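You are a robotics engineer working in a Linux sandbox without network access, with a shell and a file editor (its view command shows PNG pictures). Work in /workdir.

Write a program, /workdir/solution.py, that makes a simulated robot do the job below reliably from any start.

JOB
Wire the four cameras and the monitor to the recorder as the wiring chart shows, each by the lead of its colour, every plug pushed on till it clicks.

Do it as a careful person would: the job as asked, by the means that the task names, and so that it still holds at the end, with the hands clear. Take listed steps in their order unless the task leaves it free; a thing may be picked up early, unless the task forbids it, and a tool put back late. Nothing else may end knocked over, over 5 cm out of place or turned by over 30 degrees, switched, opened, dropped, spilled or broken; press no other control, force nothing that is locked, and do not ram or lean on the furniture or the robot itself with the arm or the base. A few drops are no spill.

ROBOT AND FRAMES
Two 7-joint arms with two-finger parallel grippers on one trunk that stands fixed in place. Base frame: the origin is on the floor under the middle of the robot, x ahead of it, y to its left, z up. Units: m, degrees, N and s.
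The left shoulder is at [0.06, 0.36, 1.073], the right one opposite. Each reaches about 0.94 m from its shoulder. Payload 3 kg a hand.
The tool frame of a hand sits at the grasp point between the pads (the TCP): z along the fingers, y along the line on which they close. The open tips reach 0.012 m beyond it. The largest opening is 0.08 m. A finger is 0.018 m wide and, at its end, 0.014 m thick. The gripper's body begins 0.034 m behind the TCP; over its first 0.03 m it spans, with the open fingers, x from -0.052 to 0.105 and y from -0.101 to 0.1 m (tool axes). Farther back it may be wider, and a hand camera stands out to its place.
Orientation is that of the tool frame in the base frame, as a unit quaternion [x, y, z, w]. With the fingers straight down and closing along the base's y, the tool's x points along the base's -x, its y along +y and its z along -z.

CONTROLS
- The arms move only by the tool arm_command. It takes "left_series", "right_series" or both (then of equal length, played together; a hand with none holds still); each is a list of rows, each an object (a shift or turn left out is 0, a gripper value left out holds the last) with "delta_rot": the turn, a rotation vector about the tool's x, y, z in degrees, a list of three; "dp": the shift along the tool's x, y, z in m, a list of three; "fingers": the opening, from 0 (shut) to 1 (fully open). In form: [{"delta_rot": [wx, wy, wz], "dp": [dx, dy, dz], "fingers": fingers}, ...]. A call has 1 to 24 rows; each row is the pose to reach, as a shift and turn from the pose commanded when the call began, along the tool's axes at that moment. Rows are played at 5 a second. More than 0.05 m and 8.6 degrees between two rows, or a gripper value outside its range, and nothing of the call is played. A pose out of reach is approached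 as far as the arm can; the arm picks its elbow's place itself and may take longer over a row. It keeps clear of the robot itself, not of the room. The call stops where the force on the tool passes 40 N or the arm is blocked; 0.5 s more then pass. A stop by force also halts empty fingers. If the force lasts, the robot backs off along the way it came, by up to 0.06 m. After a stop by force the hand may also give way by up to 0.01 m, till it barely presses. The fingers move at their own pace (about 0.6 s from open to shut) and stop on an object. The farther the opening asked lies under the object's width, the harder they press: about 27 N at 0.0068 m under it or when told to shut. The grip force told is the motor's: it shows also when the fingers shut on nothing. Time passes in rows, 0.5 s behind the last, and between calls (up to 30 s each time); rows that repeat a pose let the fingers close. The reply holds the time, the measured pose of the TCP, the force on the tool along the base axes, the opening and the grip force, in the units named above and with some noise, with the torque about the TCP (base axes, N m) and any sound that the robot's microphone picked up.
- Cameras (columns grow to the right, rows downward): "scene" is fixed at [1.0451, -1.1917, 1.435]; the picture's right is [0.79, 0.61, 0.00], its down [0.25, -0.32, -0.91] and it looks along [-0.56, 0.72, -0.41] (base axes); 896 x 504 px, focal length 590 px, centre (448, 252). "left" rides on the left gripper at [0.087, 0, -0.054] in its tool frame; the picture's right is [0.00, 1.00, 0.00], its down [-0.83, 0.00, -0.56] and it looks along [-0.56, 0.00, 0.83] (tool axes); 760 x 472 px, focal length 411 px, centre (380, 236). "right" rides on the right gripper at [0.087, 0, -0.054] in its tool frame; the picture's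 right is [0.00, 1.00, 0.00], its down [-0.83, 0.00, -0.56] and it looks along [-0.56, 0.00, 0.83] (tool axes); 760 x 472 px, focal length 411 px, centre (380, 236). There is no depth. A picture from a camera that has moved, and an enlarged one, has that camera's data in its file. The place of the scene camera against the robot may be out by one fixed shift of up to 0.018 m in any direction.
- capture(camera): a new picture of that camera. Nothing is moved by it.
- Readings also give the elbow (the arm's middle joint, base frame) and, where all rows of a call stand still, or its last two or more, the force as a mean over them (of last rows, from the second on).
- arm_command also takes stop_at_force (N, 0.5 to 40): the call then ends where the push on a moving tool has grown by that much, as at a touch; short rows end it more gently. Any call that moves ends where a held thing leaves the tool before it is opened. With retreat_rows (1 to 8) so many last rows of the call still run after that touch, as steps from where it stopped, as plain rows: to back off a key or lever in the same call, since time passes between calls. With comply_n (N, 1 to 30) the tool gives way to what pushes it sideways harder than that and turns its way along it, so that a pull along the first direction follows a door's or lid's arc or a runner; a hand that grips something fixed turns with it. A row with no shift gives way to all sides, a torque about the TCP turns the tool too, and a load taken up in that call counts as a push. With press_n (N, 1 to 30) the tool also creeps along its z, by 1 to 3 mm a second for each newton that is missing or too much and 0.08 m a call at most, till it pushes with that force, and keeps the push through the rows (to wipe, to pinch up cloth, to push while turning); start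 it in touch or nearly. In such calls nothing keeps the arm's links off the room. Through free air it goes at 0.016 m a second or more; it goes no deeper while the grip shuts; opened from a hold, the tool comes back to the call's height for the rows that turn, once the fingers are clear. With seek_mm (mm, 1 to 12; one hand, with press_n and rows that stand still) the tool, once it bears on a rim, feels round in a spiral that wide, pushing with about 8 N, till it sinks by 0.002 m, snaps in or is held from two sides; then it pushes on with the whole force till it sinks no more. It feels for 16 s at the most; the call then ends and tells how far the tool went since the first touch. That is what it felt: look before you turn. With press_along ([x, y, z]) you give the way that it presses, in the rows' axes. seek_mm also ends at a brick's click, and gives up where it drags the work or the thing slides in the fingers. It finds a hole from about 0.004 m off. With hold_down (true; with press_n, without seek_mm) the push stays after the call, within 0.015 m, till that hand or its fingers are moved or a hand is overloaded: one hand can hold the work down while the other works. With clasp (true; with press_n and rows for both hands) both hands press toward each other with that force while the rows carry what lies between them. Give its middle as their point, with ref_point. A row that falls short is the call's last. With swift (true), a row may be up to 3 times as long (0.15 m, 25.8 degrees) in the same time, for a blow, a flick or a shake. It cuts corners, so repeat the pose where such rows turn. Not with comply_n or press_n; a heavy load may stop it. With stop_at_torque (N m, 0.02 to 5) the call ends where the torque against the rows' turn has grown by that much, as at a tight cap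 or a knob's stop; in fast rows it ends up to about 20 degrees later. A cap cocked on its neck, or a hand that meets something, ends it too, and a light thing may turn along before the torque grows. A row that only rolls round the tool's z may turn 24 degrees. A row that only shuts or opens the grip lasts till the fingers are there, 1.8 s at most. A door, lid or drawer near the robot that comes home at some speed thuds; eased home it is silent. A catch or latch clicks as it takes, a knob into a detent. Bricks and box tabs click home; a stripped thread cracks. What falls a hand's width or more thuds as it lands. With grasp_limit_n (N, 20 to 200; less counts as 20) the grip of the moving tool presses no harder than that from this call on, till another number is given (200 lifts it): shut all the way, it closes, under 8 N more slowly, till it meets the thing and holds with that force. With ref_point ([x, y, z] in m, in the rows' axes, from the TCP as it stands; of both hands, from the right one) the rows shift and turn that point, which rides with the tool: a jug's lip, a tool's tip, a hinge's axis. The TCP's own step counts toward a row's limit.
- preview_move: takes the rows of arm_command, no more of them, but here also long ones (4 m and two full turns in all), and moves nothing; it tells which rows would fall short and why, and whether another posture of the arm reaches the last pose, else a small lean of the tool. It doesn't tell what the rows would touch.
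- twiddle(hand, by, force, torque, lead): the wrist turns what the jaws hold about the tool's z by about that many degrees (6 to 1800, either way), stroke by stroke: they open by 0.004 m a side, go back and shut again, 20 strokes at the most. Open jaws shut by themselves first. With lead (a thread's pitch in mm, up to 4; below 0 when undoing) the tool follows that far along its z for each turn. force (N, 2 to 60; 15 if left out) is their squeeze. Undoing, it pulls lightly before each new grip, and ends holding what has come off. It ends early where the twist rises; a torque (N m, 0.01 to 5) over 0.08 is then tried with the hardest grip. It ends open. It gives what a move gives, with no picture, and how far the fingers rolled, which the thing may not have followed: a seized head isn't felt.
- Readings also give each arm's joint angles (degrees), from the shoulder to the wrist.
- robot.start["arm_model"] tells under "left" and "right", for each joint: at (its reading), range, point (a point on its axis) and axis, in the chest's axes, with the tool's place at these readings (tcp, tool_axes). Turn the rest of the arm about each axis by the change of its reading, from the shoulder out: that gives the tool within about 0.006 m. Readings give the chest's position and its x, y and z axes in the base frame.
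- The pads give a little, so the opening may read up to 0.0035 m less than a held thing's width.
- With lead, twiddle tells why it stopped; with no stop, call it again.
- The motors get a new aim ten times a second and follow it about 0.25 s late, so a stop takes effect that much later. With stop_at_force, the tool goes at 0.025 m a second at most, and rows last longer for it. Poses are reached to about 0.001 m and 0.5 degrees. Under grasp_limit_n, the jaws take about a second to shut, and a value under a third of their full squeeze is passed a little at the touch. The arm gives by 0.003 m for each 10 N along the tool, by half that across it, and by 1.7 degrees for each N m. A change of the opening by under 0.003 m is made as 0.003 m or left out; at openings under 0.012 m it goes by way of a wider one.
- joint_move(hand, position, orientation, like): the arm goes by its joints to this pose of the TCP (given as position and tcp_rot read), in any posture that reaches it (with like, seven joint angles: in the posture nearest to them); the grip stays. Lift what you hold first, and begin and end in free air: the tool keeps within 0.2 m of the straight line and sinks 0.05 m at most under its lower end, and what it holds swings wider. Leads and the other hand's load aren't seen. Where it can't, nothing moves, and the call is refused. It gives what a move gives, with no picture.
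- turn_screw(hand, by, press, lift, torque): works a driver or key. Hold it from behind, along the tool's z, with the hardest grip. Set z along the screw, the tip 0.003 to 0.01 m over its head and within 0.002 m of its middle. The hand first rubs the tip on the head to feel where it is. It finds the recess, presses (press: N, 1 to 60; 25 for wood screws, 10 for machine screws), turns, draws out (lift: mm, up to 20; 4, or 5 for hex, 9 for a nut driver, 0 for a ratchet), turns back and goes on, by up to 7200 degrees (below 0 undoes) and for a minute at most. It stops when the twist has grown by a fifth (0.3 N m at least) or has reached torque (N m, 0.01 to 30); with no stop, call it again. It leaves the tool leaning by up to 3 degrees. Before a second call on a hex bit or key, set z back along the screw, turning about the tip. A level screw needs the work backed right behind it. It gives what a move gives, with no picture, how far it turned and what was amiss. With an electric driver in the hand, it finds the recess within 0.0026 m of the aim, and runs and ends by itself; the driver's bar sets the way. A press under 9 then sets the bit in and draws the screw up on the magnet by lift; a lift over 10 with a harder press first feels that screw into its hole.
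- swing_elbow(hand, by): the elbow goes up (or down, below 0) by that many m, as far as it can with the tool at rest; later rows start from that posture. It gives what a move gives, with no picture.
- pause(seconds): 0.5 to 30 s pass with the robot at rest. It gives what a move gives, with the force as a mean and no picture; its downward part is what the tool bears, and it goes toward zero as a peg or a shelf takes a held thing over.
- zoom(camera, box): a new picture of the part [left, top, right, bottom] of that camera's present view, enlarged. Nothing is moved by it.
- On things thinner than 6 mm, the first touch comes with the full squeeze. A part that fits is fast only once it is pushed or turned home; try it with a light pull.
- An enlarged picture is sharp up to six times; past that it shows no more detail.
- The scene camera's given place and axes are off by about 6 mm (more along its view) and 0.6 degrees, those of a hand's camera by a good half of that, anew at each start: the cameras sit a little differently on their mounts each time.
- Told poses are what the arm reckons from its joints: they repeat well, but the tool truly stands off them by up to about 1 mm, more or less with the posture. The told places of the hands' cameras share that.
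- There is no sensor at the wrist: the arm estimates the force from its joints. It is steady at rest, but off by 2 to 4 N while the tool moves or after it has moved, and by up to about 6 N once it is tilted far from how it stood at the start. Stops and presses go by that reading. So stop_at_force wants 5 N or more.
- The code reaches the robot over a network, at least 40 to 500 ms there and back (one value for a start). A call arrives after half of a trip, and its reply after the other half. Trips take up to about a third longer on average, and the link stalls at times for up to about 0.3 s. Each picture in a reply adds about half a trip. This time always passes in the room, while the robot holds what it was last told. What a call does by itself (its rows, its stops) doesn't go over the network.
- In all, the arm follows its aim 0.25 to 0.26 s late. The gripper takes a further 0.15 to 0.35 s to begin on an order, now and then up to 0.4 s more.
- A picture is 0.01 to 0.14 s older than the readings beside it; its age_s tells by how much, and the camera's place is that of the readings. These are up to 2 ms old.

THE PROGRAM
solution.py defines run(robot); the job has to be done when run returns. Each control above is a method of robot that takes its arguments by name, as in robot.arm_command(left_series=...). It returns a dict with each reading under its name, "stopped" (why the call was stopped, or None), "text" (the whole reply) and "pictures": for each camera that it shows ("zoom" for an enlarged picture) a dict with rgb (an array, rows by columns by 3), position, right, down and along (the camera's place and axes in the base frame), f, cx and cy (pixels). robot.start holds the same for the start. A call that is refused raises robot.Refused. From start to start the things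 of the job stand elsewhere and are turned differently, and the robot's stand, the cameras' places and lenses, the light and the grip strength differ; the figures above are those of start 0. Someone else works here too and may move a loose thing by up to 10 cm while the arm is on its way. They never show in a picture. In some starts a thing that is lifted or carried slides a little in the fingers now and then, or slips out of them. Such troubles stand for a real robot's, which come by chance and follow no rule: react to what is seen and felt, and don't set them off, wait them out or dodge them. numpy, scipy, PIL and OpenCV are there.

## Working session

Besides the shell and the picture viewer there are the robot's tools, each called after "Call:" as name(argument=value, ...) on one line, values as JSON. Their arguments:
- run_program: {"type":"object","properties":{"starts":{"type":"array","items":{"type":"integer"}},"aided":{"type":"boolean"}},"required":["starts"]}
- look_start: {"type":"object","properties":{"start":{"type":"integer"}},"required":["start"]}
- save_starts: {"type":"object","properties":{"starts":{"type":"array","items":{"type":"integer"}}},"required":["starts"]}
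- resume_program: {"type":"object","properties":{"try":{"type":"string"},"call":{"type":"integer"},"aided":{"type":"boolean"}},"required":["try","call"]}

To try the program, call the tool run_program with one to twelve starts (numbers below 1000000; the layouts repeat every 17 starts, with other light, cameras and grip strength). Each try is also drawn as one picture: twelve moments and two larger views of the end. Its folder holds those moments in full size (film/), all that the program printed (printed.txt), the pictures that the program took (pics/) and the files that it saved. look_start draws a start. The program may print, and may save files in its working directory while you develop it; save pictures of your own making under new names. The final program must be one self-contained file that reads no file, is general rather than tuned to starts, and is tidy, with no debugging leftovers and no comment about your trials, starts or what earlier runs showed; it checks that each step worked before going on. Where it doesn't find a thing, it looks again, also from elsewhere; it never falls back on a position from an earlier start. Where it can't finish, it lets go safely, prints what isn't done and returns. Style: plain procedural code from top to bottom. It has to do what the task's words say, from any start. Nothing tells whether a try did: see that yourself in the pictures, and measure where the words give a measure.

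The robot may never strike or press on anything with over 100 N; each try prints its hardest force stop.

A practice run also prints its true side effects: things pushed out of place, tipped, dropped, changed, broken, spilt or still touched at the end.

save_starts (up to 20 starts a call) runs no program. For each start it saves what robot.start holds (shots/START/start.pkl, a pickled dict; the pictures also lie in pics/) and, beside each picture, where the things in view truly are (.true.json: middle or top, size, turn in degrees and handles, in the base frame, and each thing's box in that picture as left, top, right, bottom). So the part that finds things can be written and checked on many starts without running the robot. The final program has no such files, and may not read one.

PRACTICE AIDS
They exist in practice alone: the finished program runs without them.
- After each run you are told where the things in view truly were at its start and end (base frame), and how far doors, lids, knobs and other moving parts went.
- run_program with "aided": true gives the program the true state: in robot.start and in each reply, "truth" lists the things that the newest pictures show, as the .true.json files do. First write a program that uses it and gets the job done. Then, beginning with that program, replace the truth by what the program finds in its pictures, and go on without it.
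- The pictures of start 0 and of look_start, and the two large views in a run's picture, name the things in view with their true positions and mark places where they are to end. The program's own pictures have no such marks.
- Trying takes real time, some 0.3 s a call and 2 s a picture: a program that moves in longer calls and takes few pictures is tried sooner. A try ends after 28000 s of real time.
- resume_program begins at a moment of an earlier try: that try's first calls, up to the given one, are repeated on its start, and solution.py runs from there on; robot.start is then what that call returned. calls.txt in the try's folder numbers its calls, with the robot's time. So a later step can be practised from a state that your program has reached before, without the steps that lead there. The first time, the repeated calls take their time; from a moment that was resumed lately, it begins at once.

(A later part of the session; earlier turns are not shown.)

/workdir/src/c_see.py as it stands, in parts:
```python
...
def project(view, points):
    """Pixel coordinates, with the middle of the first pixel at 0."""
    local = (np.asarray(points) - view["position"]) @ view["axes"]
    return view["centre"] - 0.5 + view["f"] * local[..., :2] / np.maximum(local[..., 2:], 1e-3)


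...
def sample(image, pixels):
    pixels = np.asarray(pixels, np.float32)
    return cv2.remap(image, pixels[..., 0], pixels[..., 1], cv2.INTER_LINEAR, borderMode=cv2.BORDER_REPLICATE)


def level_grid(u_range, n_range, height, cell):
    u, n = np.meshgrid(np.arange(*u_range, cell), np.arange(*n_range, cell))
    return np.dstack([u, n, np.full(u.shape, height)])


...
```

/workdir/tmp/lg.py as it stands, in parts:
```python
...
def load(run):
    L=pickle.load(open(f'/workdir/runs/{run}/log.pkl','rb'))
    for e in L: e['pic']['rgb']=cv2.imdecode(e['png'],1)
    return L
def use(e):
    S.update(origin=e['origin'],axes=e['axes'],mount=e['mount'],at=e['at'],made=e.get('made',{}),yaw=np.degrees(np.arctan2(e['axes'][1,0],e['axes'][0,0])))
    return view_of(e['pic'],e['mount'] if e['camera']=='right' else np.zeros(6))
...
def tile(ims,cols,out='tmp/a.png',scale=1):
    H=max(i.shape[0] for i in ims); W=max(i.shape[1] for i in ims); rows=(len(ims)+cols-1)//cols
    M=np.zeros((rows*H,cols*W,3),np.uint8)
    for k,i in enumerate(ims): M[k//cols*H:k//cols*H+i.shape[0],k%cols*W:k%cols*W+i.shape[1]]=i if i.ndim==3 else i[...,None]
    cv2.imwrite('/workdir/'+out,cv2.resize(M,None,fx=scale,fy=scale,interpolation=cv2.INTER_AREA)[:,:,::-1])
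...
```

```bash
cd /workdir; grep -v '^adjust\|^guess' runs/007_start24/dbg.txt | sed 's/np.float64//g' | cut -c1-250 | head -75
```

```text
survey t=31 cpu=1.4 pic9: 
      r(0.322,-0.227,0|0.8); r(-0.098,-0.223,179|0.8); y(-0.065,-0.159,179|1.0); y(0.354,-0.164,-1|0.9); g(0.220,-0.140,-6|0.7); g(-0.196,-0.088,172|0.7); b(0.226,-0.040,-2|0.9); b(-0.193,-0.015,175|0.9); w(0.219,-0.197,357|0.7); w(-0.204,-0.171,175|
choose_step t=31 cpu=0.8 pic9: =========== 4.2 green[0.2205 -0.1399 0.0080] hd-6 p-0 s0.99 m0.74 ('SHED', (-5.677243910205334))
look_closely t=38 cpu=0.5 pic10: green[0.2198 -0.1404 0.0080] hd353 p0 s1.00 m0.78
    fit2 green[0.2204 -0.1404 0.0057] hd353 p0 s1.00 m0.81
    mv t=43.9 ok=True goal[0.2167 -0.1399 0.0178 -7.0 10.0 0.0] meas[0.2166 -0.1399 0.0186 -6.9 10.1 -0.2] F=[0.4, 1.8, 0.7] w=0.0273  
    mv t=45.0 ok=True goal[0.2167 -0.1399 0.0178 -7.0 10.0 0.0] meas[0.2166 -0.1398 0.0186 -6.9 10.1 -0.2] F=[0.3, 1.4, 0.5] w=0.0159  
grasp t=46 cpu=0.7 pic11: [-0.0020 -0.0000 0.0103] tilt 10.0 yaw 0.0
see_held_plug t=50 cpu=0.2 pic12: [-0.0032 0.0001 0.0169] tilt 10.3 yaw -0.6 m0.56 truth inhand [-0.0024 0.0004 0.0137] tilt 89 (hand tilt 10.1)
    mv t=57.9 ok=False goal[0.2301 -0.0382 0.0496 90.6 10.3 0.0] meas[0.2299 -0.0175 0.0489 90.7 6.5 0.5] F=[-2.2, 0.2, 0.0] w=0.0138 the right tool went since the first touch: [0.0059, 0.0055, 0.0004] | heard: snap | stopped in row 3 (right hand): i
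push_on t=60 cpu=0.2 pic12: True
survey t=64 cpu=2.0 pic13: 
      r(-0.098,-0.223,179|0.8); r(0.322,-0.227,-0|0.8); y(-0.065,-0.159,179|1.0); y(0.354,-0.165,-1|0.9); g(-0.114,-0.106,163|0.7); b(-0.192,-0.015,175|0.9); b(0.226,-0.040,-2|0.9); w(0.218,-0.197,-3|0.7); w(-0.204,-0.172,175|0.6)
choose_step t=64 cpu=1.3 pic13: =========== -6.0 green[-0.1139 -0.1060 0.0080] hd163 p0 s0.99 m0.75 ('CH 3', (163.47099991231394))
look_closely t=71 cpu=0.7 pic14: green[-0.1143 -0.1054 0.0080] hd164 p-0 s1.00 m0.78
    fit2 green[-0.1149 -0.1054 0.0055] hd164 p0 s1.00 m0.82
    mv t=77.6 ok=True goal[-0.1118 -0.1062 0.0149 164.5 10.0 0.0] meas[-0.1117 -0.1061 0.0150 164.8 9.8 -0.0] F=[-0.4, 0.2, 2.7] w=0.027  
    mv t=78.8 ok=True goal[-0.1118 -0.1062 0.0149 164.5 10.0 0.0] meas[-0.1118 -0.1061 0.0151 164.8 9.8 -0.0] F=[-0.6, 0.4, 3.0] w=0.0161  
grasp t=80 cpu=1.0 pic15: [-0.0020 0.0000 0.0073] tilt 10.0 yaw -0.0
see_held_plug t=83 cpu=0.1 pic16: [-0.0034 0.0001 0.0099] tilt 7.2 yaw -0.2 m0.76 truth inhand [-0.0016 0.0004 0.0077] tilt 91 (hand tilt 10.3)
    mv t=92.7 ok=False goal[0.0001 -0.0366 0.0429 90.2 7.2 0.0] meas[0.0002 -0.0168 0.0423 90.8 5.0 0.7] F=[-2.3, -2.1, 1.6] w=0.0161 the right tool went since the first touch: [0.0054, 0.0052, -0.0001] | heard: snap | stopped in row 3 (right hand): 
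push_on t=95 cpu=0.2 pic16: True
survey t=99 cpu=2.1 pic17: 
      r(0.322,-0.227,-0|0.8); r(-0.098,-0.223,179|0.8); y(-0.065,-0.159,179|1.0); y(0.354,-0.164,-1|0.9); b(-0.192,-0.015,175|0.9); b(0.227,-0.040,-2|0.9); w(0.219,-0.197,357|0.7); w(-0.204,-0.171,176|0.6)
choose_step t=99 cpu=1.2 pic17: =========== 4.3 blue[-0.1923 -0.0146 0.0080] hd175 p0 s0.98 m0.88 ('YARD', (-910.0))
look_closely t=106 cpu=0.2 pic18: blue[-0.1930 -0.0150 0.0080] hd176 p0 s1.00 m0.90
    mv t=108.3 ok=True goal[-0.1194 -0.0391 0.0796 90.0 24.0 0.0] meas[-0.1194 -0.0385 0.0791 90.1 24.0 -0.1] F=[-1.1, 0.6, 0.7] w=0.0  
    mv t=111.9 ok=True goal[-0.1194 -0.0106 0.0156 90.0 24.0 0.0] meas[-0.1200 -0.0100 0.0162 90.2 24.0 0.3] F=[-1.0, 0.5, 1.4] w=0.0  
rake t=116 cpu=0.6 pic18: True
survey t=120 cpu=1.5 pic19: 
      r(0.322,-0.227,-0|0.8); r(-0.098,-0.223,179|0.8); y(-0.066,-0.159,179|1.0); y(0.354,-0.164,-0|0.9); b(-0.192,-0.129,180|0.8); b(0.215,-0.039,7|0.9); w(0.219,-0.197,357|0.7); w(-0.204,-0.172,175|0.6)
choose_step t=120 cpu=0.5 pic19: =========== 1.6 blue[-0.1918 -0.1285 0.0080] hd180 p0 s1.00 m0.83 ('YARD', (179.96829637139382))
look_closely t=126 cpu=0.4 pic20: blue[-0.1921 -0.1286 0.0080] hd182 p-0 s1.00 m0.82
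    fit2 blue[-0.1924 -0.1285 0.0060] hd182 p0 s1.00 m0.85
    mv t=131.7 ok=True goal[-0.1892 -0.1284 0.0149 181.5 10.0 0.0] meas[-0.1886 -0.1289 0.0146 181.8 9.8 -0.1] F=[-0.2, 1.3, 1.7] w=0.027  
    mv t=133.0 ok=True goal[-0.1892 -0.1284 0.0149 181.5 10.0 0.0] meas[-0.1882 -0.1291 0.0153 181.8 9.8 -0.1] F=[-0.4, -0.2, 2.3] w=0.0161  
grasp t=134 cpu=0.8 pic21: [-0.0020 -0.0000 0.0073] tilt 10.0 yaw 0.0
see_held_plug t=138 cpu=0.1 pic22: [-0.0026 0.0003 0.0088] tilt 9.6 yaw 0.6 m0.81 truth inhand [-0.0025 0.0006 0.0084] tilt 92 (hand tilt 10.0)
    mv t=145.4 ok=False goal[-0.1498 -0.0361 0.0418 89.4 9.6 0.0] meas[-0.1504 -0.0178 0.0418 89.3 7.8 0.0] F=[-2.3, -0.5, -0.3] w=0.0161 the right tool went since the first touch: [0.0048, 0.0054, 0.0002] | heard: snap | stopped in row 3 (right hand
push_on t=148 cpu=0.2 pic22: True
survey t=152 cpu=2.1 pic23: 
      r(-0.097,-0.223,179|0.8); r(0.322,-0.227,-1|0.8); y(-0.065,-0.159,179|1.0); y(0.354,-0.165,-0|0.9); b(0.187,-0.044,25|0.8); w(0.219,-0.197,-3|0.7); w(-0.204,-0.172,175|0.6)
choose_step t=152 cpu=0.7 pic23: =========== -2.5 blue[0.1870 -0.0445 0.0080] hd25 p0 s0.98 m0.84 ('CH 4', (-895.0))
look_closely t=158 cpu=0.3 pic24: blue[0.1874 -0.0441 0.0080] hd25 p0 s1.00 m0.90
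    mv t=160.0 ok=True goal[0.1349 -0.0686 0.0831 105.0 12.0 0.0] meas[0.1349 -0.0675 0.0840 105.0 12.0 -0.4] F=[0.5, 0.7, -0.8] w=0.0  
    mv t=163.6 ok=True goal[0.1311 -0.0545 0.0146 105.0 12.0 0.0] meas[0.1310 -0.0547 0.0143 105.4 12.3 0.0] F=[0.4, 1.1, 2.5] w=0.0  
rake t=167 cpu=0.5 pic24: True
survey t=174 cpu=3.3 pic26: 
      r(0.322,-0.226,-0|0.8); r(-0.098,-0.222,179|0.8); y(-0.065,-0.159,179|1.0); y(0.354,-0.164,0|0.9); w(0.219,-0.197,-3|0.7); w(-0.205,-0.171,175|0.6); b(0.196,-0.122,4|0.5)
choose_step t=174 cpu=0.5 pic26: =========== -4.4 blue[0.1959 -0.1222 0.0080] hd4 p-0 s0.84 m0.51 ('CH 4', (4.086826779256853))
look_closely t=180 cpu=0.8 pic27: blue[0.1961 -0.1216 0.0080] hd4 p0 s0.64 m0.44
    fit2 blue[0.1967 -0.1215 0.0055] hd4 p1 s0.64 m0.52
    mv t=186.9 ok=True goal[0.1935 -0.1218 0.0149 3.9 10.0 0.0] meas[0.1936 -0.1222 0.0152 3.6 10.0 -0.0] F=[-1.1, 0.3, 1.4] w=0.0265  
    mv t=188.0 ok=True goal[0.1935 -0.1218 0.0149 3.9 10.0 0.0] meas[0.1936 -0.1222 0.0151 3.6 10.0 -0.0] F=[-1.2, 0.3, 1.3] w=0.0161  
grasp t=189 cpu=1.1 pic28: [-0.0020 -0.0000 0.0073] tilt 10.0 yaw -0.0
see_held_plug t=193 cpu=0.1 pic29: [-0.0035 -0.0005 0.0120] tilt 8.1 yaw -0.8 m0.60 truth inhand [-0.0019 0.0001 0.0080] tilt 90 (hand tilt 9.9)
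    mv t=200.6 ok=False goal[0.0366 -0.0372 0.0448 90.8 8.1 0.0] meas[0.0374 -0.0169 0.0432 91.3 5.9 0.5] F=[-1.2, -1.8, 0.7] w=0.0161 the right tool went since the first touch: [0.0057, 0.005, -0.0001] | heard: snap | stopped in row 3 (right hand): 
push_on t=203 cpu=0.1 pic29: True
survey t=206 cpu=2.0 pic30: 
      r(0.322,-0.227,-0|0.8); r(-0.098,-0.223,179|0.8); y(-0.066,-0.172,182|0.8); y(0.354,-0.164,0|0.9); w(0.219,-0.197,-3|0.7); w(-0.205,-0.172,175|0.6)
choose_step t=206 cpu=0.4 pic30: =========== 5.7 white[0.2192 -0.1968 0.0080] hd-3 p-0 s1.00 m0.69 ('MONITOR', (-2.637450872444191))
look_closely t=213 cpu=0.5 pic31: white[0.2188 -0.1971 0.0080] hd357 p-0 s1.00 m0.67
    fit2 white[0.2191 -0.1972 0.0061] hd357 p1 s1.00 m0.71
    mv t=219.7 ok=True goal[0.2101 -0.1967 0.0159 -3.3 21.0 0.0] meas[0.2103 -0.1971 0.0164 -3.2 21.3 -0.1] F=[-1.1, 0.8, 0.9] w=0.0273  
    mv t=220.7 ok=True goal[0.2101 -0.1967 0.0159 -3.3 21.0 0.0] meas[0.2104 -0.1971 0.0163 -3.2 21.3 -0.1] F=[-1.0, 0.7, 0.9] w=0.0159  
grasp t=222 cpu=0.8 pic32: [-0.0056 0.0000 0.0106] tilt 21.0 yaw 0.0
see_held_plug t=226 cpu=0.2 pic33: None m-0.48 truth inhand [-0.0044 0.0005 0.0110] tilt 90 (hand tilt 20.8)
push_on t=226 cpu=0.2 pic33: False
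    mv t=229.2 ok=True goal[0.3208 -0.1000 0.0169 90.0 21.0 0.0] meas[0.3204 -0.0998 0.0174 90.0 20.7 -0.3] F=[0.0, 1.5, 0.7] w=0.0159  
put_down t=231 cpu=0.0 pic33: done
survey t=244 cpu=5.6 pic36: 
      r(0.322,-0.227,-0|0.8); r(-0.098,-0.223,179|0.8); y(0.360,-0.165,-0|0.9); w(-0.017,-0.208,177|0.7); w(0.336,-0.091,75|0.6)
choose_step t=244 cpu=0.3 pic36: =========== 5.3 white[-0.0165 -0.2077 0.0080] hd177 p-0 s1.00 m0.70 ('OUT', (176.9293371358513))
look_closely t=250 cpu=0.7 pic37: white[-0.0174 -0.2079 0.0080] hd177 p0 s1.00 m0.71
    fit2 white[-0.0177 -0.2078 0.0067] hd177 p0 s1.00 m0.72
```

```bash
cd /workdir; cat > tmp/sv.py <<'E'
# sv.py run [first last cols scale] : orthophotos of the survey pictures
exec(open('/workdir/tmp/lg.py').read())
L=load(sys.argv[1]); a=[float(x) for x in sys.argv[2:]]+[0,999,4,1][len(sys.argv)-2:]
ims=[]
for k,e in enumerate(L):
    if 'survey' in e['tag'] and e['at'][2]>0.35 and a[0]<=k<=a[1]:
        v=use(e); g=level_grid((-0.35,0.48),(-0.32,0.06),0.008,0.0018/a[3]); im=sample(cv2.GaussianBlur(v['rgb'],(0,0),0.5),project(v,g))[::-1].copy()
        cv2.putText(im,f"{k} t{e['t']:.0f}",(3,im.shape[0]-5),0,0.5,(255,0,255),1); ims.append(im)
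tile(ims,int(a[2]))
E
python tmp/sv.py 007_start24
```

```text
(no output)
```

View /workdir/tmp/a.png

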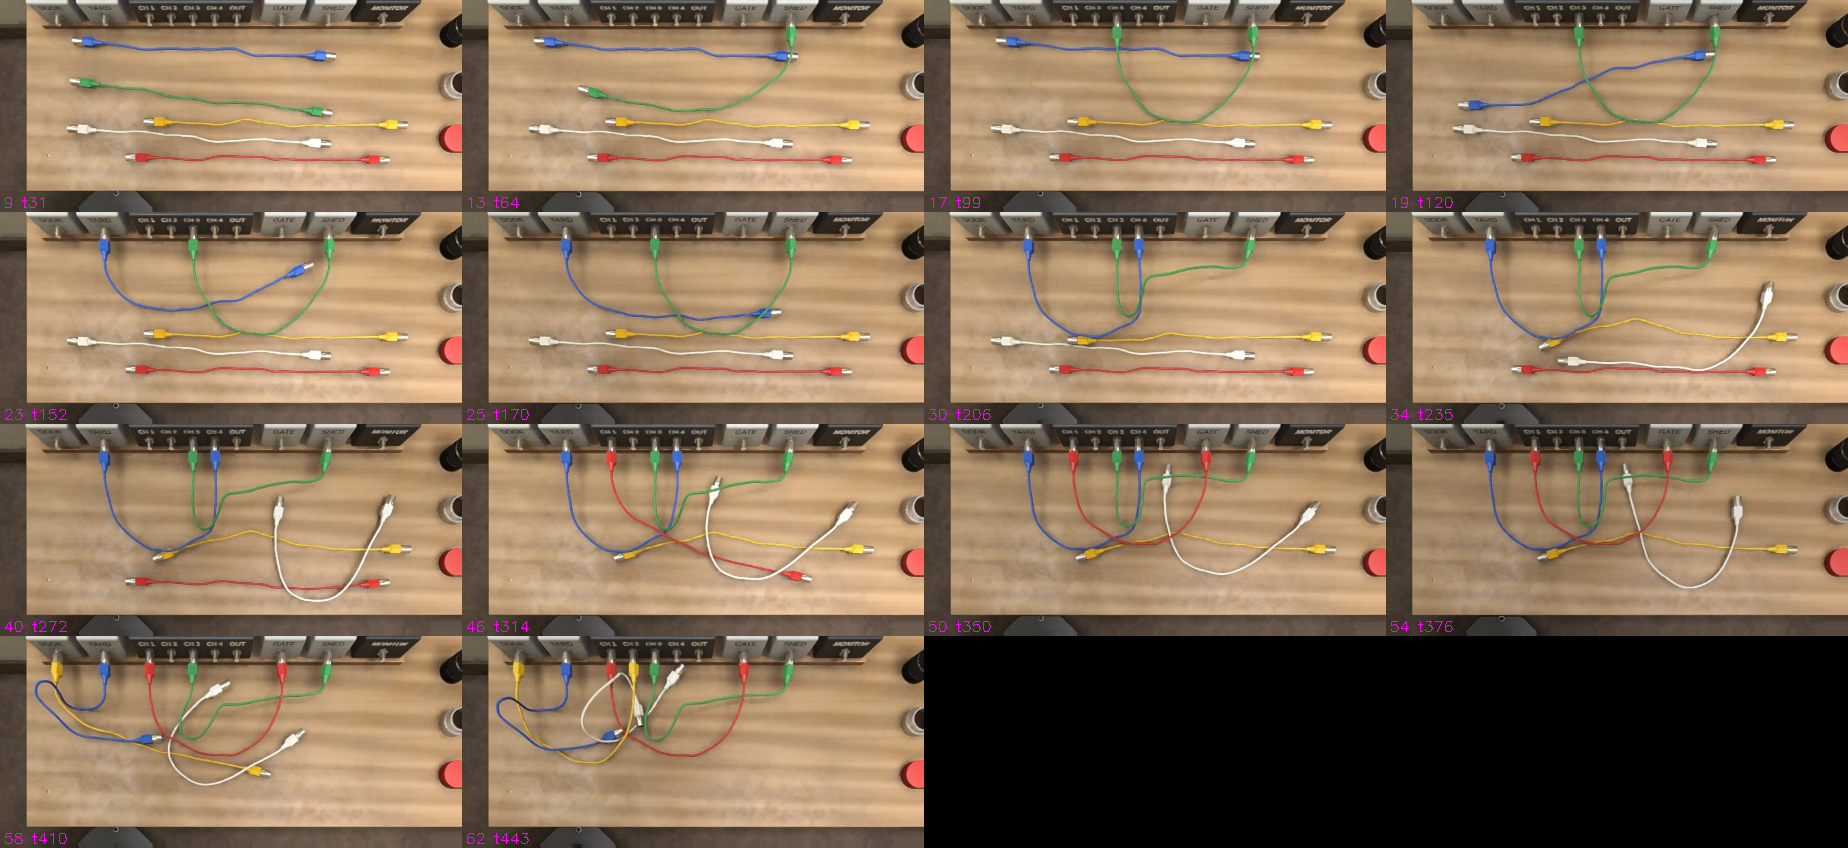

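```bash
cd /workdir && ls && ls src dev tmp runs && wc -l src/*.py && cat src/a_head.py src/b_move.py src/c_see.py
```

```text
__pycache__
dev
mk.sh
pics
runs
shots
solution.py
src
start0
tmp
dev:
base.py
e1.py
e2.py
e3.py
log.py
trace.py

runs:
002_start0
003_start0
004_start0
005_start21
005_start28
006_start20
006_start21
007_start23
007_start24

src:
a_head.py
b_move.py
c_see.py
d_board.py
e_plugs.py
f_room.py
g_work.py
z_run.py

tmp:
a.png
b.png
cam.py
crop.py
lg.py
m0.png
m1.png
m2.png
m3.png
m4.png
mm.py
mont.py
p.py
sv.py
t1.py
t10.py
t11.py
t12.py
t2.py
t3.py
t4.py
t5.py
t6.py
t7.py
t8.py
t9.py
   40 src/a_head.py
   98 src/b_move.py
   51 src/c_see.py
  125 src/d_board.py
  172 src/e_plugs.py
  107 src/f_room.py
  245 src/g_work.py
   76 src/z_run.py
  914 total
"""Wire four cameras and a monitor to a recorder as the wiring chart shows.

The right arm does the work. Places are given in the frame of the board that carries the devices: u along the row of
sockets, n the way a plug is pushed on, h up from the table, with the origin under the tip of the middle socket.
A pose of the hand is (u, n, h, heading, tilt, roll): heading is the way its camera faces, counted from u toward n,
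tilt swings the fingers that way and roll swings them to the left of it.
"""
import cv2
import numpy as np
from scipy import ndimage
from scipy.optimize import least_squares, linear_sum_assignment, minimize
from scipy.spatial.transform import Rotation

# The board and its devices (m).
SOCKETS = {"DOOR": -0.230, "YARD": -0.150, "CH 1": -0.074, "CH 2": -0.037, "CH 3": 0.0, "CH 4": 0.037, "OUT": 0.074,
           "GATE": 0.150, "SHED": 0.230, "MONITOR": 0.322}
SOCKET_H = 0.0335
BOX_TOP = 0.067
TABLE_Z = 0.74

# A plug: the radius of its coloured part along its axis from its middle; the metal sleeve ends 0.025 ahead.
PROFILE = [(-0.034, 0.0021), (-0.026, 0.0021), (-0.026, 0.003), (-0.017, 0.0045), (-0.012, 0.0072), (-0.0105, 0.008),
           (0.007, 0.008)]
PLUG_H = 0.008  # its axis above the table when it lies there
SEATED_N = -0.015  # its middle when it is home on a socket
COLOURS = ("red", "yellow", "green", "blue", "white")

AREA = ((-0.42, 0.56), (-0.38, 0.06))  # where loose things are looked for, in u and n
SHOULDER = np.array([0.06, -0.36, 1.073])
CAMERA = np.array([0.087, 0.0, -0.054])  # in the tool's frame
OPENING = 0.027  # the opening that takes a plug from the table
RELEASE = 0.023  # the opening that lets a plug go between its neighbours
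OVERVIEW = np.array([0.05, -0.19, 0.40, 90.0, -10.0, 0.0])

FINGERS_DOWN = np.diag([-1.0, 1.0, -1.0])
UP = np.array([0.0, 0.0, 1.0])

S = {}  # what is known during a run: the robot, its last reply, the board's frame, the hand's pose, the plugs made


# ---------------------------------------------------------------------------------------------------------- moving

def tool_axes(heading, tilt=0.0, roll=0.0):
    """The tool's axes as columns; arrays of angles give a stack of them."""
    angles = np.stack(np.broadcast_arrays(heading, roll, np.negative(tilt)), -1)
    return Rotation.from_euler("ZXY", angles, degrees=True).as_matrix() @ FINGERS_DOWN


def way(heading):
    return np.array([np.cos(np.radians(heading)), np.sin(np.radians(heading)), 0.0 * heading])


def wrap(angle):
    return (angle + 180.0) % 360.0 - 180.0


def set_frame(origin, yaw):
    """Take this as the board's frame and restate the hand's pose in it."""
    near = S["at"][3] + S["yaw"] - yaw if "at" in S else -yaw
    S["origin"], S["yaw"] = np.array(origin, float), yaw
    S["axes"] = Rotation.from_euler("z", yaw, degrees=True).as_matrix()
    S["at"] = measured_pose(near)


def measured_pose(near_heading):
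    position = S["axes"].T @ (np.array(S["reply"]["right_position"]) - S["origin"])
    axes = S["axes"].T @ Rotation.from_quat(S["reply"]["right_tcp_rot"]).as_matrix()
    heading, roll, pitch = Rotation.from_matrix(axes @ FINGERS_DOWN).as_euler("ZXY", degrees=True)
    return np.r_[position, near_heading + wrap(heading - near_heading), -pitch, roll]


def rows_to(poses):
    axes = tool_axes(*S["at"][3:])
    return [{"dp": (axes.T @ (pose[:3] - S["at"][:3])).tolist(),
             "delta_rot": Rotation.from_matrix(axes.T @ tool_axes(*pose[3:])).as_rotvec(degrees=True).tolist()}
            for pose in poses]


def steps_through(stations, step, turn):
    poses, last = [], S["at"]
    for station in stations:
        change = np.asarray(station, float) - last
        angle = np.hypot(abs(change[3]) + 0.5 * abs(change[4]), np.hypot(change[4], change[5]))
        count = int(max(1, np.ceil(np.linalg.norm(change[:3]) / step), np.ceil(angle / turn)))
        poses += [last + change * k / count for k in range(1, count + 1)]
        last = last + change
    return poses


def move(*stations, step=0.04, turn=8.0, opening=None, wait=0, **options):
    """Take the right hand through these poses. True if nothing stopped it."""
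    poses = steps_through(stations, step, turn)
    poses += [poses[-1]] * wait
    for first in range(0, len(poses), 22):
        part = poses[first:first + 22]
        rows = rows_to(part)
        if opening is not None:
            rows = [dict(row, fingers=opening / 0.08) for row in rows]
        S["reply"] = S["robot"].arm_command(right_series=rows, **options)
        S["at"] = part[-1]
        now = measured_pose(S["at"][3])
        astray = np.linalg.norm(now[:3] - S["at"][:3]) > 0.006 or np.abs(now[3:] - S["at"][3:]).max() > 3.0
        if S["reply"]["stopped"] or astray or "press_n" in options:
            S["at"] = now
        if S["reply"]["stopped"] or astray:
            return False
    return True


def move_exactly(*stations, **options):
    """As move, and what the hand then still misses of the last pose is made up."""
    if not move(*stations, wait=1, **options):
        return False
    now = measured_pose(S["at"][3])
    goal, S["at"] = S["at"], now
    if np.linalg.norm(now[:3] - goal[:3]) > 0.0005 or np.abs(now[3:] - goal[3:]).max() > 0.5:
        return move(goal, wait=1)
    return True


def shifted(pose, shift):
    return np.r_[pose[:3] + np.asarray(shift), pose[3:]]


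def raised(pose, height):
    return shifted(pose, UP * max(0.0, height - pose[2]))


def park_left_arm():
    start = S["reply"]
    axes = Rotation.from_quat(start["left_tcp_rot"]).as_matrix()
    shift = axes.T @ (np.array([0.25, 0.62, 1.15]) - start["left_position"])
    turn = Rotation.from_matrix(axes.T @ tool_axes(60.0)).as_rotvec(degrees=True)
    count = int(min(24, max(np.linalg.norm(shift) / 0.045, np.linalg.norm(turn) / 8.0) + 1))
    S["reply"] = S["robot"].arm_command(left_series=[
        {"dp": (shift * k / count).tolist(), "delta_rot": (turn * k / count).tolist()} for k in range(1, count + 1)])


# ---------------------------------------------------------------------------------------------------------- pictures

def view_of(picture, mount=np.zeros(6), origin=None, axes=None):
    """A picture with its camera in the board's frame, corrected for the way the camera sits on its mount."""
    origin, axes = (S["origin"], S["axes"]) if origin is None else (origin, axes)
    told = np.stack([picture["right"], picture["down"], picture["along"]], 1)
    return {"rgb": picture["rgb"], "f": picture["f"], "centre": np.array([picture["cx"], picture["cy"]]),
            "position": axes.T @ (picture["position"] + told @ mount[:3] - origin),
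            "axes": axes.T @ told @ Rotation.from_rotvec(mount[3:]).as_matrix()}


def take_picture(camera="right", box=None):
    reply = S["robot"].capture(camera=camera) if box is None else S["robot"].zoom(camera=camera, box=box)
    return next(iter(reply["pictures"].values()))


def look(box=None):
    return view_of(take_picture(box=box), S["mount"])


def project(view, points):
    """Pixel coordinates, with the middle of the first pixel at 0."""
    local = (np.asarray(points) - view["position"]) @ view["axes"]
    return view["centre"] - 0.5 + view["f"] * local[..., :2] / np.maximum(local[..., 2:], 1e-3)


def in_picture(view, pixels, border=0):
    height, width = view["rgb"].shape[:2]
    return ((pixels >= border) & (pixels <= np.array([width - 1, height - 1]) - border)).all(-1)


def behind_fingers(view, points):
    """Which points the open fingers may hide from a hand's camera."""
    local = (np.asarray(points) - view["position"]) @ view["axes"]
    return (local[..., 1] > 0.24 * local[..., 2]) & (np.abs(local[..., 0]) > 0.29 * local[..., 2])


def sample(image, pixels):
    pixels = np.asarray(pixels, np.float32)
    return cv2.remap(image, pixels[..., 0], pixels[..., 1], cv2.INTER_LINEAR, borderMode=cv2.BORDER_REPLICATE)


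def level_grid(u_range, n_range, height, cell):
    u, n = np.meshgrid(np.arange(*u_range, cell), np.arange(*n_range, cell))
    return np.dstack([u, n, np.full(u.shape, height)])


def blur(image, sigma):
    return cv2.GaussianBlur(np.asarray(image, np.float32), (0, 0), sigma)
```

```bash
cd /workdir && cat src/d_board.py src/e_plugs.py
```

```text
# ---------------------------------------------------------------------------------------------------------- the board

def guess_board(pictures):
    """Likely frames (score, origin, yaw) of the board, best first: a dark recorder between light boxes, wood before it."""
    cell = 0.005
    grid = level_grid((0.1, 1.3), (-0.8, 0.8), TABLE_Z + BOX_TOP, cell)
    votes, weight = np.zeros(grid.shape), np.full(grid.shape[:2], 0.05)
    for camera, picture in pictures:
        view = view_of(picture, origin=np.zeros(3), axes=np.eye(3))
        pixels = project(view, grid)
        seen = in_picture(view, pixels) & ~(behind_fingers(view, grid) & (camera != "scene"))
        red, green, blue = np.moveaxis(np.log(sample(blur(view["rgb"], 1.2), pixels) + 4.0), -1, 0)
        brown = seen & (red - blue > 0.4) & (red - blue < 0.95) & (green > 4.5)
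        if brown.sum() > 200:
            warmth, level = red - blue - np.median((red - blue)[brown]), green - np.median(green[brown])
            grey = np.clip((-0.15 - warmth) / 0.15, 0, 1)
            bright = np.clip((level + 0.6) / 0.3, 0, 1)
            trust = seen * (0.4 if camera == "scene" else 1.0)
            votes += trust[..., None] * np.dstack([grey * (1 - bright), grey * bright, (1 - grey) * bright])
            weight += trust
    dark, light, wood = np.moveaxis((votes / weight[..., None]).astype(np.float32), -1, 0)
    parts = [(dark, [(-0.10, 0.10, 0.018, 0.12)]), (dark, [(-0.10, -0.07, 0.02, 0.12), (0.07, 0.10, 0.02, 0.12)]),
             (light, [(-0.265, -0.195, 0.018, 0.045), (-0.185, -0.115, 0.018, 0.045)]),
             (light, [(0.115, 0.185, 0.018, 0.09), (0.195, 0.26, 0.018, 0.05)]), (dark, [(0.28, 0.365, 0.02, 0.06)]),
             (wood, [(-0.15, 0.3, -0.14, -0.06)]), (1 - dark, [(-0.09, 0.09, 0.125, 0.15)])]
    x, y = np.meshgrid(*[np.arange(-76, 77) * cell] * 2)
    found = []
    for yaw in np.arange(-150.0, -0.1, 2.5):
        u, n = x * way(yaw)[0] + y * way(yaw)[1], y * way(yaw)[0] - x * way(yaw)[1]
        score = 0.0
        for image, boxes in parts:
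            mask = sum((u > u0) & (u < u1) & (n > n0) & (n < n1) for u0, u1, n0, n1 in boxes)
            score = score + np.log(0.15 + cv2.filter2D(image, -1, (mask / mask.sum()).astype(np.float32)))
        row, column = np.unravel_index(score.argmax(), score.shape)
        found.append((score.max(), np.r_[grid[row, column, :2], TABLE_Z], yaw))
    guesses = []
    for score, origin, yaw in sorted(found, key=lambda item: -item[0]):
        if all(np.linalg.norm(origin - other) > 0.04 or abs(yaw - turn) > 15 for _, other, turn in guesses):
            guesses.append((score, origin, yaw))
    return guesses


def find_pin_holes(view, names, reach, slack):
    """Pixels of the dark pin holes in the sockets' pale faces, sought up to reach from where they are expected."""
    cell, half = 0.0002, 16
    radius = np.hypot(*np.mgrid[-half:half + 1, -half:half + 1]) * cell
    template, mask = blur(radius > 0.0008, 1.5), (radius < 0.003).astype(np.float32)
    span = int((reach + slack) / cell)
    across, upward = np.meshgrid(*[np.arange(-span - half, span + half + 1) * cell] * 2)
    grey, scores = view["rgb"].astype(np.float32).mean(2), {}
    for name in names:
        tip = np.array([SOCKETS[name], 0.0, SOCKET_H])
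        if in_picture(view, project(view, tip), 15) and not behind_fingers(view, tip):
            patch = sample(grey, project(view, tip + np.dstack([across, 0 * across, upward])))
            score = np.nan_to_num(cv2.matchTemplate(patch, template, cv2.TM_CCOEFF_NORMED, mask=mask), 0, 0, 0, 0)
            scores[name] = score * (cv2.erode(blur(patch, 8.0), np.ones((3, 3)))[half:-half, half:-half] > 25)
    if not scores:
        return {}
    size = 2 * int(slack / cell) + 1
    joint = blur(sum(cv2.dilate(score, np.ones((size, size))) ** 2 for score in scores.values()), size / 4)
    middle = np.array(np.unravel_index(joint.argmax(), joint.shape))
    holes = {}
    for name, score in scores.items():
        low = np.maximum(middle - size // 2 - 2, 0)
        window = score[low[0]:low[0] + size + 4, low[1]:low[1] + size + 4]
        if window.max() > 0.7:
            peak = ndimage.center_of_mass(np.maximum(window - window.max() + 0.05, 0))
            rise, aside = (low + peak - span) * cell
            holes[name] = project(view, [SOCKETS[name] + aside, 0.0, SOCKET_H + rise])
    return holes


def adjust_frame(sightings, guess):
    """Fit the board's frame and the camera's mount to the pin holes seen. Gives their misses in pixels."""
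    def misses(x):
        axes = Rotation.from_euler("z", x[9], degrees=True).as_matrix()
        return np.concatenate([
            project(view_of(picture, x[:6], x[6:9], axes), [[SOCKETS[name], 0, SOCKET_H] for name in holes])
            - list(holes.values()) for picture, holes in sightings if holes])

    prior, spread = np.r_[np.zeros(6), guess], np.array([0.005] * 3 + [0.012] * 3 + [0.02, 0.02, 0.004, 3.0])
    fit = least_squares(lambda x: np.r_[misses(x).ravel(), 0.5 * (x - prior) / spread],
                        np.r_[S["mount"], S["origin"], S["yaw"]], x_scale=spread, loss="soft_l1", f_scale=0.7).x
    S["mount"] = fit[:6]
    set_frame(fit[6:9], fit[9])
    return np.linalg.norm(misses(fit), axis=1)


def measure_board(origin, yaw):
    """Look at the sockets from several sides. True if they are where this guess has them, now known exactly."""
    S["mount"] = np.zeros(6)
    set_frame(origin, yaw)
    stations = [(0.0, -0.09, 0.115, 90, 15, 0), (-0.06, -0.07, 0.10, 60, 15, 0), (0.0, -0.07, 0.11, 90, 10, 25),
                (0.0, -0.06, 0.115, 90, -3, 0), (0.0, -0.07, 0.11, 90, 10, -25), (0.06, -0.07, 0.10, 120, 15, 0),
                (0.02, -0.08, 0.115, 90, 33, 0), (0.20, -0.09, 0.11, 90, 22, 0)]
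    move(raised(np.array(stations[0], float), 0.25), opening=0.08)
    sightings = []
    for station in stations:
        move(station, wait=1)
        picture = take_picture()
        first = not sightings
        holes = find_pin_holes(view_of(picture, S["mount"]), list(SOCKETS)[2:7] if first else SOCKETS,
                               0.018 if first else 0.009, 0.003)
        if first and len(holes) < 4:
            return False
        sightings.append((picture, holes))
        adjust_frame(sightings, np.r_[origin, yaw])
    sightings = [(picture, find_pin_holes(view_of(picture, S["mount"]), SOCKETS, 0.0005, 0.001))
                 for picture, _ in sightings]
    misses = adjust_frame(sightings, np.r_[origin, yaw])
    return len(misses) >= 25 and np.median(misses) < 1.0


def find_board():
    guesses = [guess[1:] for guess in guess_board(S["robot"].start["pictures"].items())[:2]]
    guesses += [(np.array([0.1, -0.25, TABLE_Z]) + 0.65 * way(ahead), ahead - 90.0) for ahead in (25.0, 0.0, 55.0)]
    for origin, yaw in guesses:
        set_frame(origin, yaw)
        move(raised(S["at"], 0.3), OVERVIEW + [0, 0.03, 0, 0, 12, 0], opening=0.08, wait=1)
        score, origin, yaw = guess_board([("right", take_picture())])[0]
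        if score > -1.5 and measure_board(origin, yaw):
            return True
    return False


# ---------------------------------------------------------------------------------------------------------- the leads

def ramp(value, low, high):
    return np.clip((value - low) / (high - low), 0.0, 1.0).astype(np.float32)


def colour_maps(view):
    """For each lead's colour, how surely each pixel has it. Colours are judged against the wood around them."""
    if "maps" not in view:
        log = np.log(blur(view["rgb"], 0.6) + 8.0)
        spots = project(view, level_grid((-0.3, 0.42), (-0.27, -0.01), 0.0, 0.004))
        tones = sample(log, spots)[in_picture(view, spots)]
        tones = tones if len(tones) > 50 else log[::8, ::8].reshape(-1, 3)
        wood = np.median(tones[tones[:, 0] >= np.percentile(tones[:, 0], 30)], 0)
        apart = log - wood
        bare = ((np.abs(np.diff(apart)).max(-1) < 0.16) & (np.abs(apart[..., 1] + 0.1) < 0.45)).astype(np.float32)
        small = cv2.resize(np.dstack([apart * bare[..., None], bare]), None, fx=0.125, fy=0.125,
                           interpolation=cv2.INTER_AREA)
        around = cv2.resize(blur(small, 4.0), log.shape[1::-1])
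        red, green, blue = np.moveaxis(apart - around[..., :3] / (around[..., 3:] + 0.02), -1, 0)
        rg, gb = red - green, green - blue
        lit = ramp(np.maximum(np.maximum(red, green), blue), -1.3, -0.9)
        cold = ramp(log[..., 2] - log[..., 0], 0.0, 0.3) * ramp(-gb, 0.3, 0.5) * lit
        view["maps"] = {
            "wood": ramp(-np.maximum(np.abs(rg), np.abs(gb)), -0.22, -0.14) * ramp(green, -0.55, -0.4),
            "red": lit * ramp(rg, 0.22, 0.55),
            "green": lit * ramp(-rg, 0.25, 0.55) * ramp(gb, -0.2, -0.05),
            "blue": cold,
            "yellow": ramp(gb, 0.14, 0.4) * ramp(-np.abs(rg), -0.42, -0.3) * ramp(green, -0.75, -0.5),
            "white": ramp(blue - red + 0.5 * blue, 0.22, 0.45) * ramp(-gb, 0.0, 0.06) * ramp(green, -0.5, -0.25)
            * (1 - cv2.dilate(cold, np.ones((5, 5))))}
    return view["maps"]


def seen_as(view, colour, points):
    """The colour's map at these points (any shape of array); 0 outside the picture."""
    pixels = project(view, points)
    flat = pixels.reshape(-1, 2)
    values = ndimage.map_coordinates(colour_maps(view)[colour], [flat[:, 1], flat[:, 0]], order=1)
    return values.reshape(pixels.shape[:-1])


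def plug_scores(view, colour, centres, headings):
    """How much a plug of this colour seems to lie at each centre with each heading: up to about 1."""
    forward, left = way(headings).T, way(headings + 90.0).T

    def shown(name, along, across):
        s, t = np.meshgrid(np.arange(along[0], along[1] + 1e-6, 0.002), across)
        spots = s[..., None] * forward[:, None, None] + t[..., None] * left[:, None, None]
        return seen_as(view, name, centres[:, None, None, None] + spots)

    body = shown(colour, (-0.010, 0.004), np.arange(-0.005, 0.006, 0.002)).mean((-1, -2))
    boot = shown(colour, (-0.026, -0.014), [0.0]).mean((-1, -2))
    tail = shown(colour, (-0.044, -0.032), np.arange(-0.004, 0.005, 0.002)).max(-2).mean(-1)
    metal = shown("white", (0.010, 0.022), [-0.003, 0.0, 0.003]).max(-2).mean(-1)
    around = (shown(colour, (-0.010, 0.010), [-0.014, -0.011, 0.011, 0.014]).mean((-1, -2))
              + shown(colour, (-0.028, -0.020), [-0.009, -0.007, 0.007, 0.009]).mean((-1, -2)))
    beyond = (shown(colour, (0.033, 0.045), np.arange(-0.004, 0.005, 0.002)).max(-2).mean(-1) if colour == "white"
              else shown(colour, (0.010, 0.022), [-0.003, 0.0, 0.003]).mean((-1, -2)))
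    return body - 0.25 * (1 - boot) - 0.15 * (1 - tail) - 0.1 * (1 - metal) - 0.4 * around - 0.3 * beyond


def find_plugs(view, colour, u_range=(-0.40, 0.52), n_range=(-0.36, 0.008)):
    """Plugs of this colour that lie on the table, most certain first."""
    grid = level_grid(u_range, n_range, PLUG_H, 0.001)
    painted = seen_as(view, colour, grid)
    for name in S["made"]:
        painted[hidden_by_plug(view, name, grid)] = 0.0
    solid = blur(painted, 3.5)
    peaks = (solid == cv2.dilate(solid, np.ones((9, 9)))) & (solid > 0.55) & (blur(painted, 14.0) < 0.5)
    labels, count = ndimage.label(peaks)
    headings = np.arange(0.0, 360.0, 7.5)
    nearby = level_grid((-0.006, 0.007), (-0.006, 0.007), 0.0, 0.002).reshape(-1, 3)
    found = []
    for row, column in ndimage.center_of_mass(peaks, labels, range(1, count + 1)):
        centres = grid[int(row), int(column)] + nearby
        if not in_picture(view, project(view, centres + 3 * nearby), 2).all():
            continue
        scores = plug_scores(view, colour, centres, headings)
        best, turn = np.unravel_index(scores.argmax(), scores.shape)
        found.append({"colour": colour, "centre": centres[best], "heading": headings[turn], "pitch": 0.0,
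                      "score": scores.max()})
    plugs = []
    for plug in sorted(found, key=lambda item: -item["score"]):
        if plug["score"] > 0.4 and all(np.linalg.norm(plug["centre"] - other["centre"]) > 0.014 and
                                       np.linalg.norm(plug["centre"] - tip_of(other, 0.016)) > 0.010 for other in plugs):
            plugs.append(plug)
    return plugs


def hidden_by_plug(view, socket, grid):
    """Which points of a level grid lie behind the plug on this socket."""
    rays = grid - view["position"]
    at_level = view["position"] + rays * (SOCKET_H - view["position"][2]) / rays[..., 2:]
    return (np.abs(at_level[..., 0] - SOCKETS[socket]) < 0.011) & (at_level[..., 1] > SEATED_N - 0.018)


def axis_of(plug):
    return way(plug["heading"]) * np.cos(np.radians(plug["pitch"])) + UP * np.sin(np.radians(plug["pitch"]))


def tip_of(plug, length=0.025):
    return plug["centre"] + length * axis_of(plug)


def outline_rings(plug):
    """Rings round the plug's coloured part, from the cable to the front of its body."""
    axis, side = axis_of(plug), way(plug["heading"] + 90.0)
    angle = np.linspace(0, 2 * np.pi, 16, endpoint=False)[:, None]
    ring = np.cos(angle) * side + np.sin(angle) * np.cross(axis, side)
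    profile = PROFILE + ([(0.007, 0.0035), (0.024, 0.0035)] if plug["colour"] == "white" else [])
    return np.array([plug["centre"] + along * axis + radius * ring for along, radius in profile])


def fit_plug(views, plug, spread):
    """Fit the plug's outline to its colour in these pictures.

    spread tells how far it may be off: along, across and up (m), in heading and in pitch (degrees).
    """
    crops = []
    for view in views:
        pixels = project(view, outline_rings(plug)).reshape(-1, 2)
        per_m = view["f"] / np.linalg.norm(plug["centre"] - view["position"])
        low, high = pixels.min(0) - 0.015 * per_m, pixels.max(0) + 0.015 * per_m
        zoom = 6000.0 / per_m
        grid = np.dstack(np.meshgrid(np.arange(low[0], high[0], 1 / zoom), np.arange(low[1], high[1], 1 / zoom)))
        gain = (2 * sample(colour_maps(view)[plug["colour"]], grid) - 1) * in_picture(view, grid)
        crops.append((view, low, zoom, blur(gain, 1.5)))
    spread = np.asarray(spread, float)
    axes = np.stack([axis_of(plug), way(plug["heading"] + 90.0), np.cross(axis_of(plug), way(plug["heading"] + 90.0))])

    def moved(x):
        return dict(plug, centre=plug["centre"] + (x * spread)[:3] @ axes, heading=plug["heading"] + x[3] * spread[3],
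                    pitch=plug["pitch"] + x[4] * spread[4])

    def agreement(x):
        rings, total, area = outline_rings(moved(x)), 0.0, 0.0
        for view, low, zoom, gain in crops:
            corners = np.round((project(view, rings) - low) * zoom * 16).astype(np.int32)
            mask = np.zeros(gain.shape, np.uint8)
            for k in range(len(corners) - 1):
                cv2.fillConvexPoly(mask, cv2.convexHull(corners[k:k + 2].reshape(-1, 2)), 1, shift=4)
            count = cv2.countNonZero(mask)
            total, area = total + cv2.mean(gain, mask)[0] * count, area + count
        return total, area

    scale = max(agreement(np.zeros(5))[1], 1.0)
    x = np.zeros(5)
    for size in (0.8, 0.3):
        x = minimize(lambda x: 0.008 * x @ x - agreement(x)[0] / scale, x, method="Nelder-Mead",
                     options={"initial_simplex": x + size * np.vstack([np.zeros(5), np.eye(5)]), "xatol": 0.02,
                              "fatol": 0.0005, "maxfev": 250}).x
    total, area = agreement(x)
    return dict(moved(x), match=total / max(area, 1.0))


def trace_cable(view, plug, length):
    """Points 4 mm apart along the cable from the plug's boot, as far as it can be followed."""
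    points, heading = [tip_of(plug, -0.026)], plug["heading"] + 180.0
    turns = np.arange(-30.0, 31.0, 5.0)
    while len(points) * 0.004 < length:
        ahead = points[-1] + np.arange(0.003, 0.016, 0.002)[:, None, None] * way(heading + turns).T
        ahead[..., 2] = max(0.003, PLUG_H - 0.0004 * len(points))
        shown = seen_as(view, plug["colour"], ahead).mean(0)
        if shown.max() < 0.2:
            break
        weights = np.maximum(shown - 0.001 * np.abs(turns) - shown.max() + 0.2, 0)
        heading += weights @ turns / weights.sum()
        points.append(np.r_[(points[-1] + 0.004 * way(heading))[:2], ahead[0, 0, 2]])
    return np.array(points)
```

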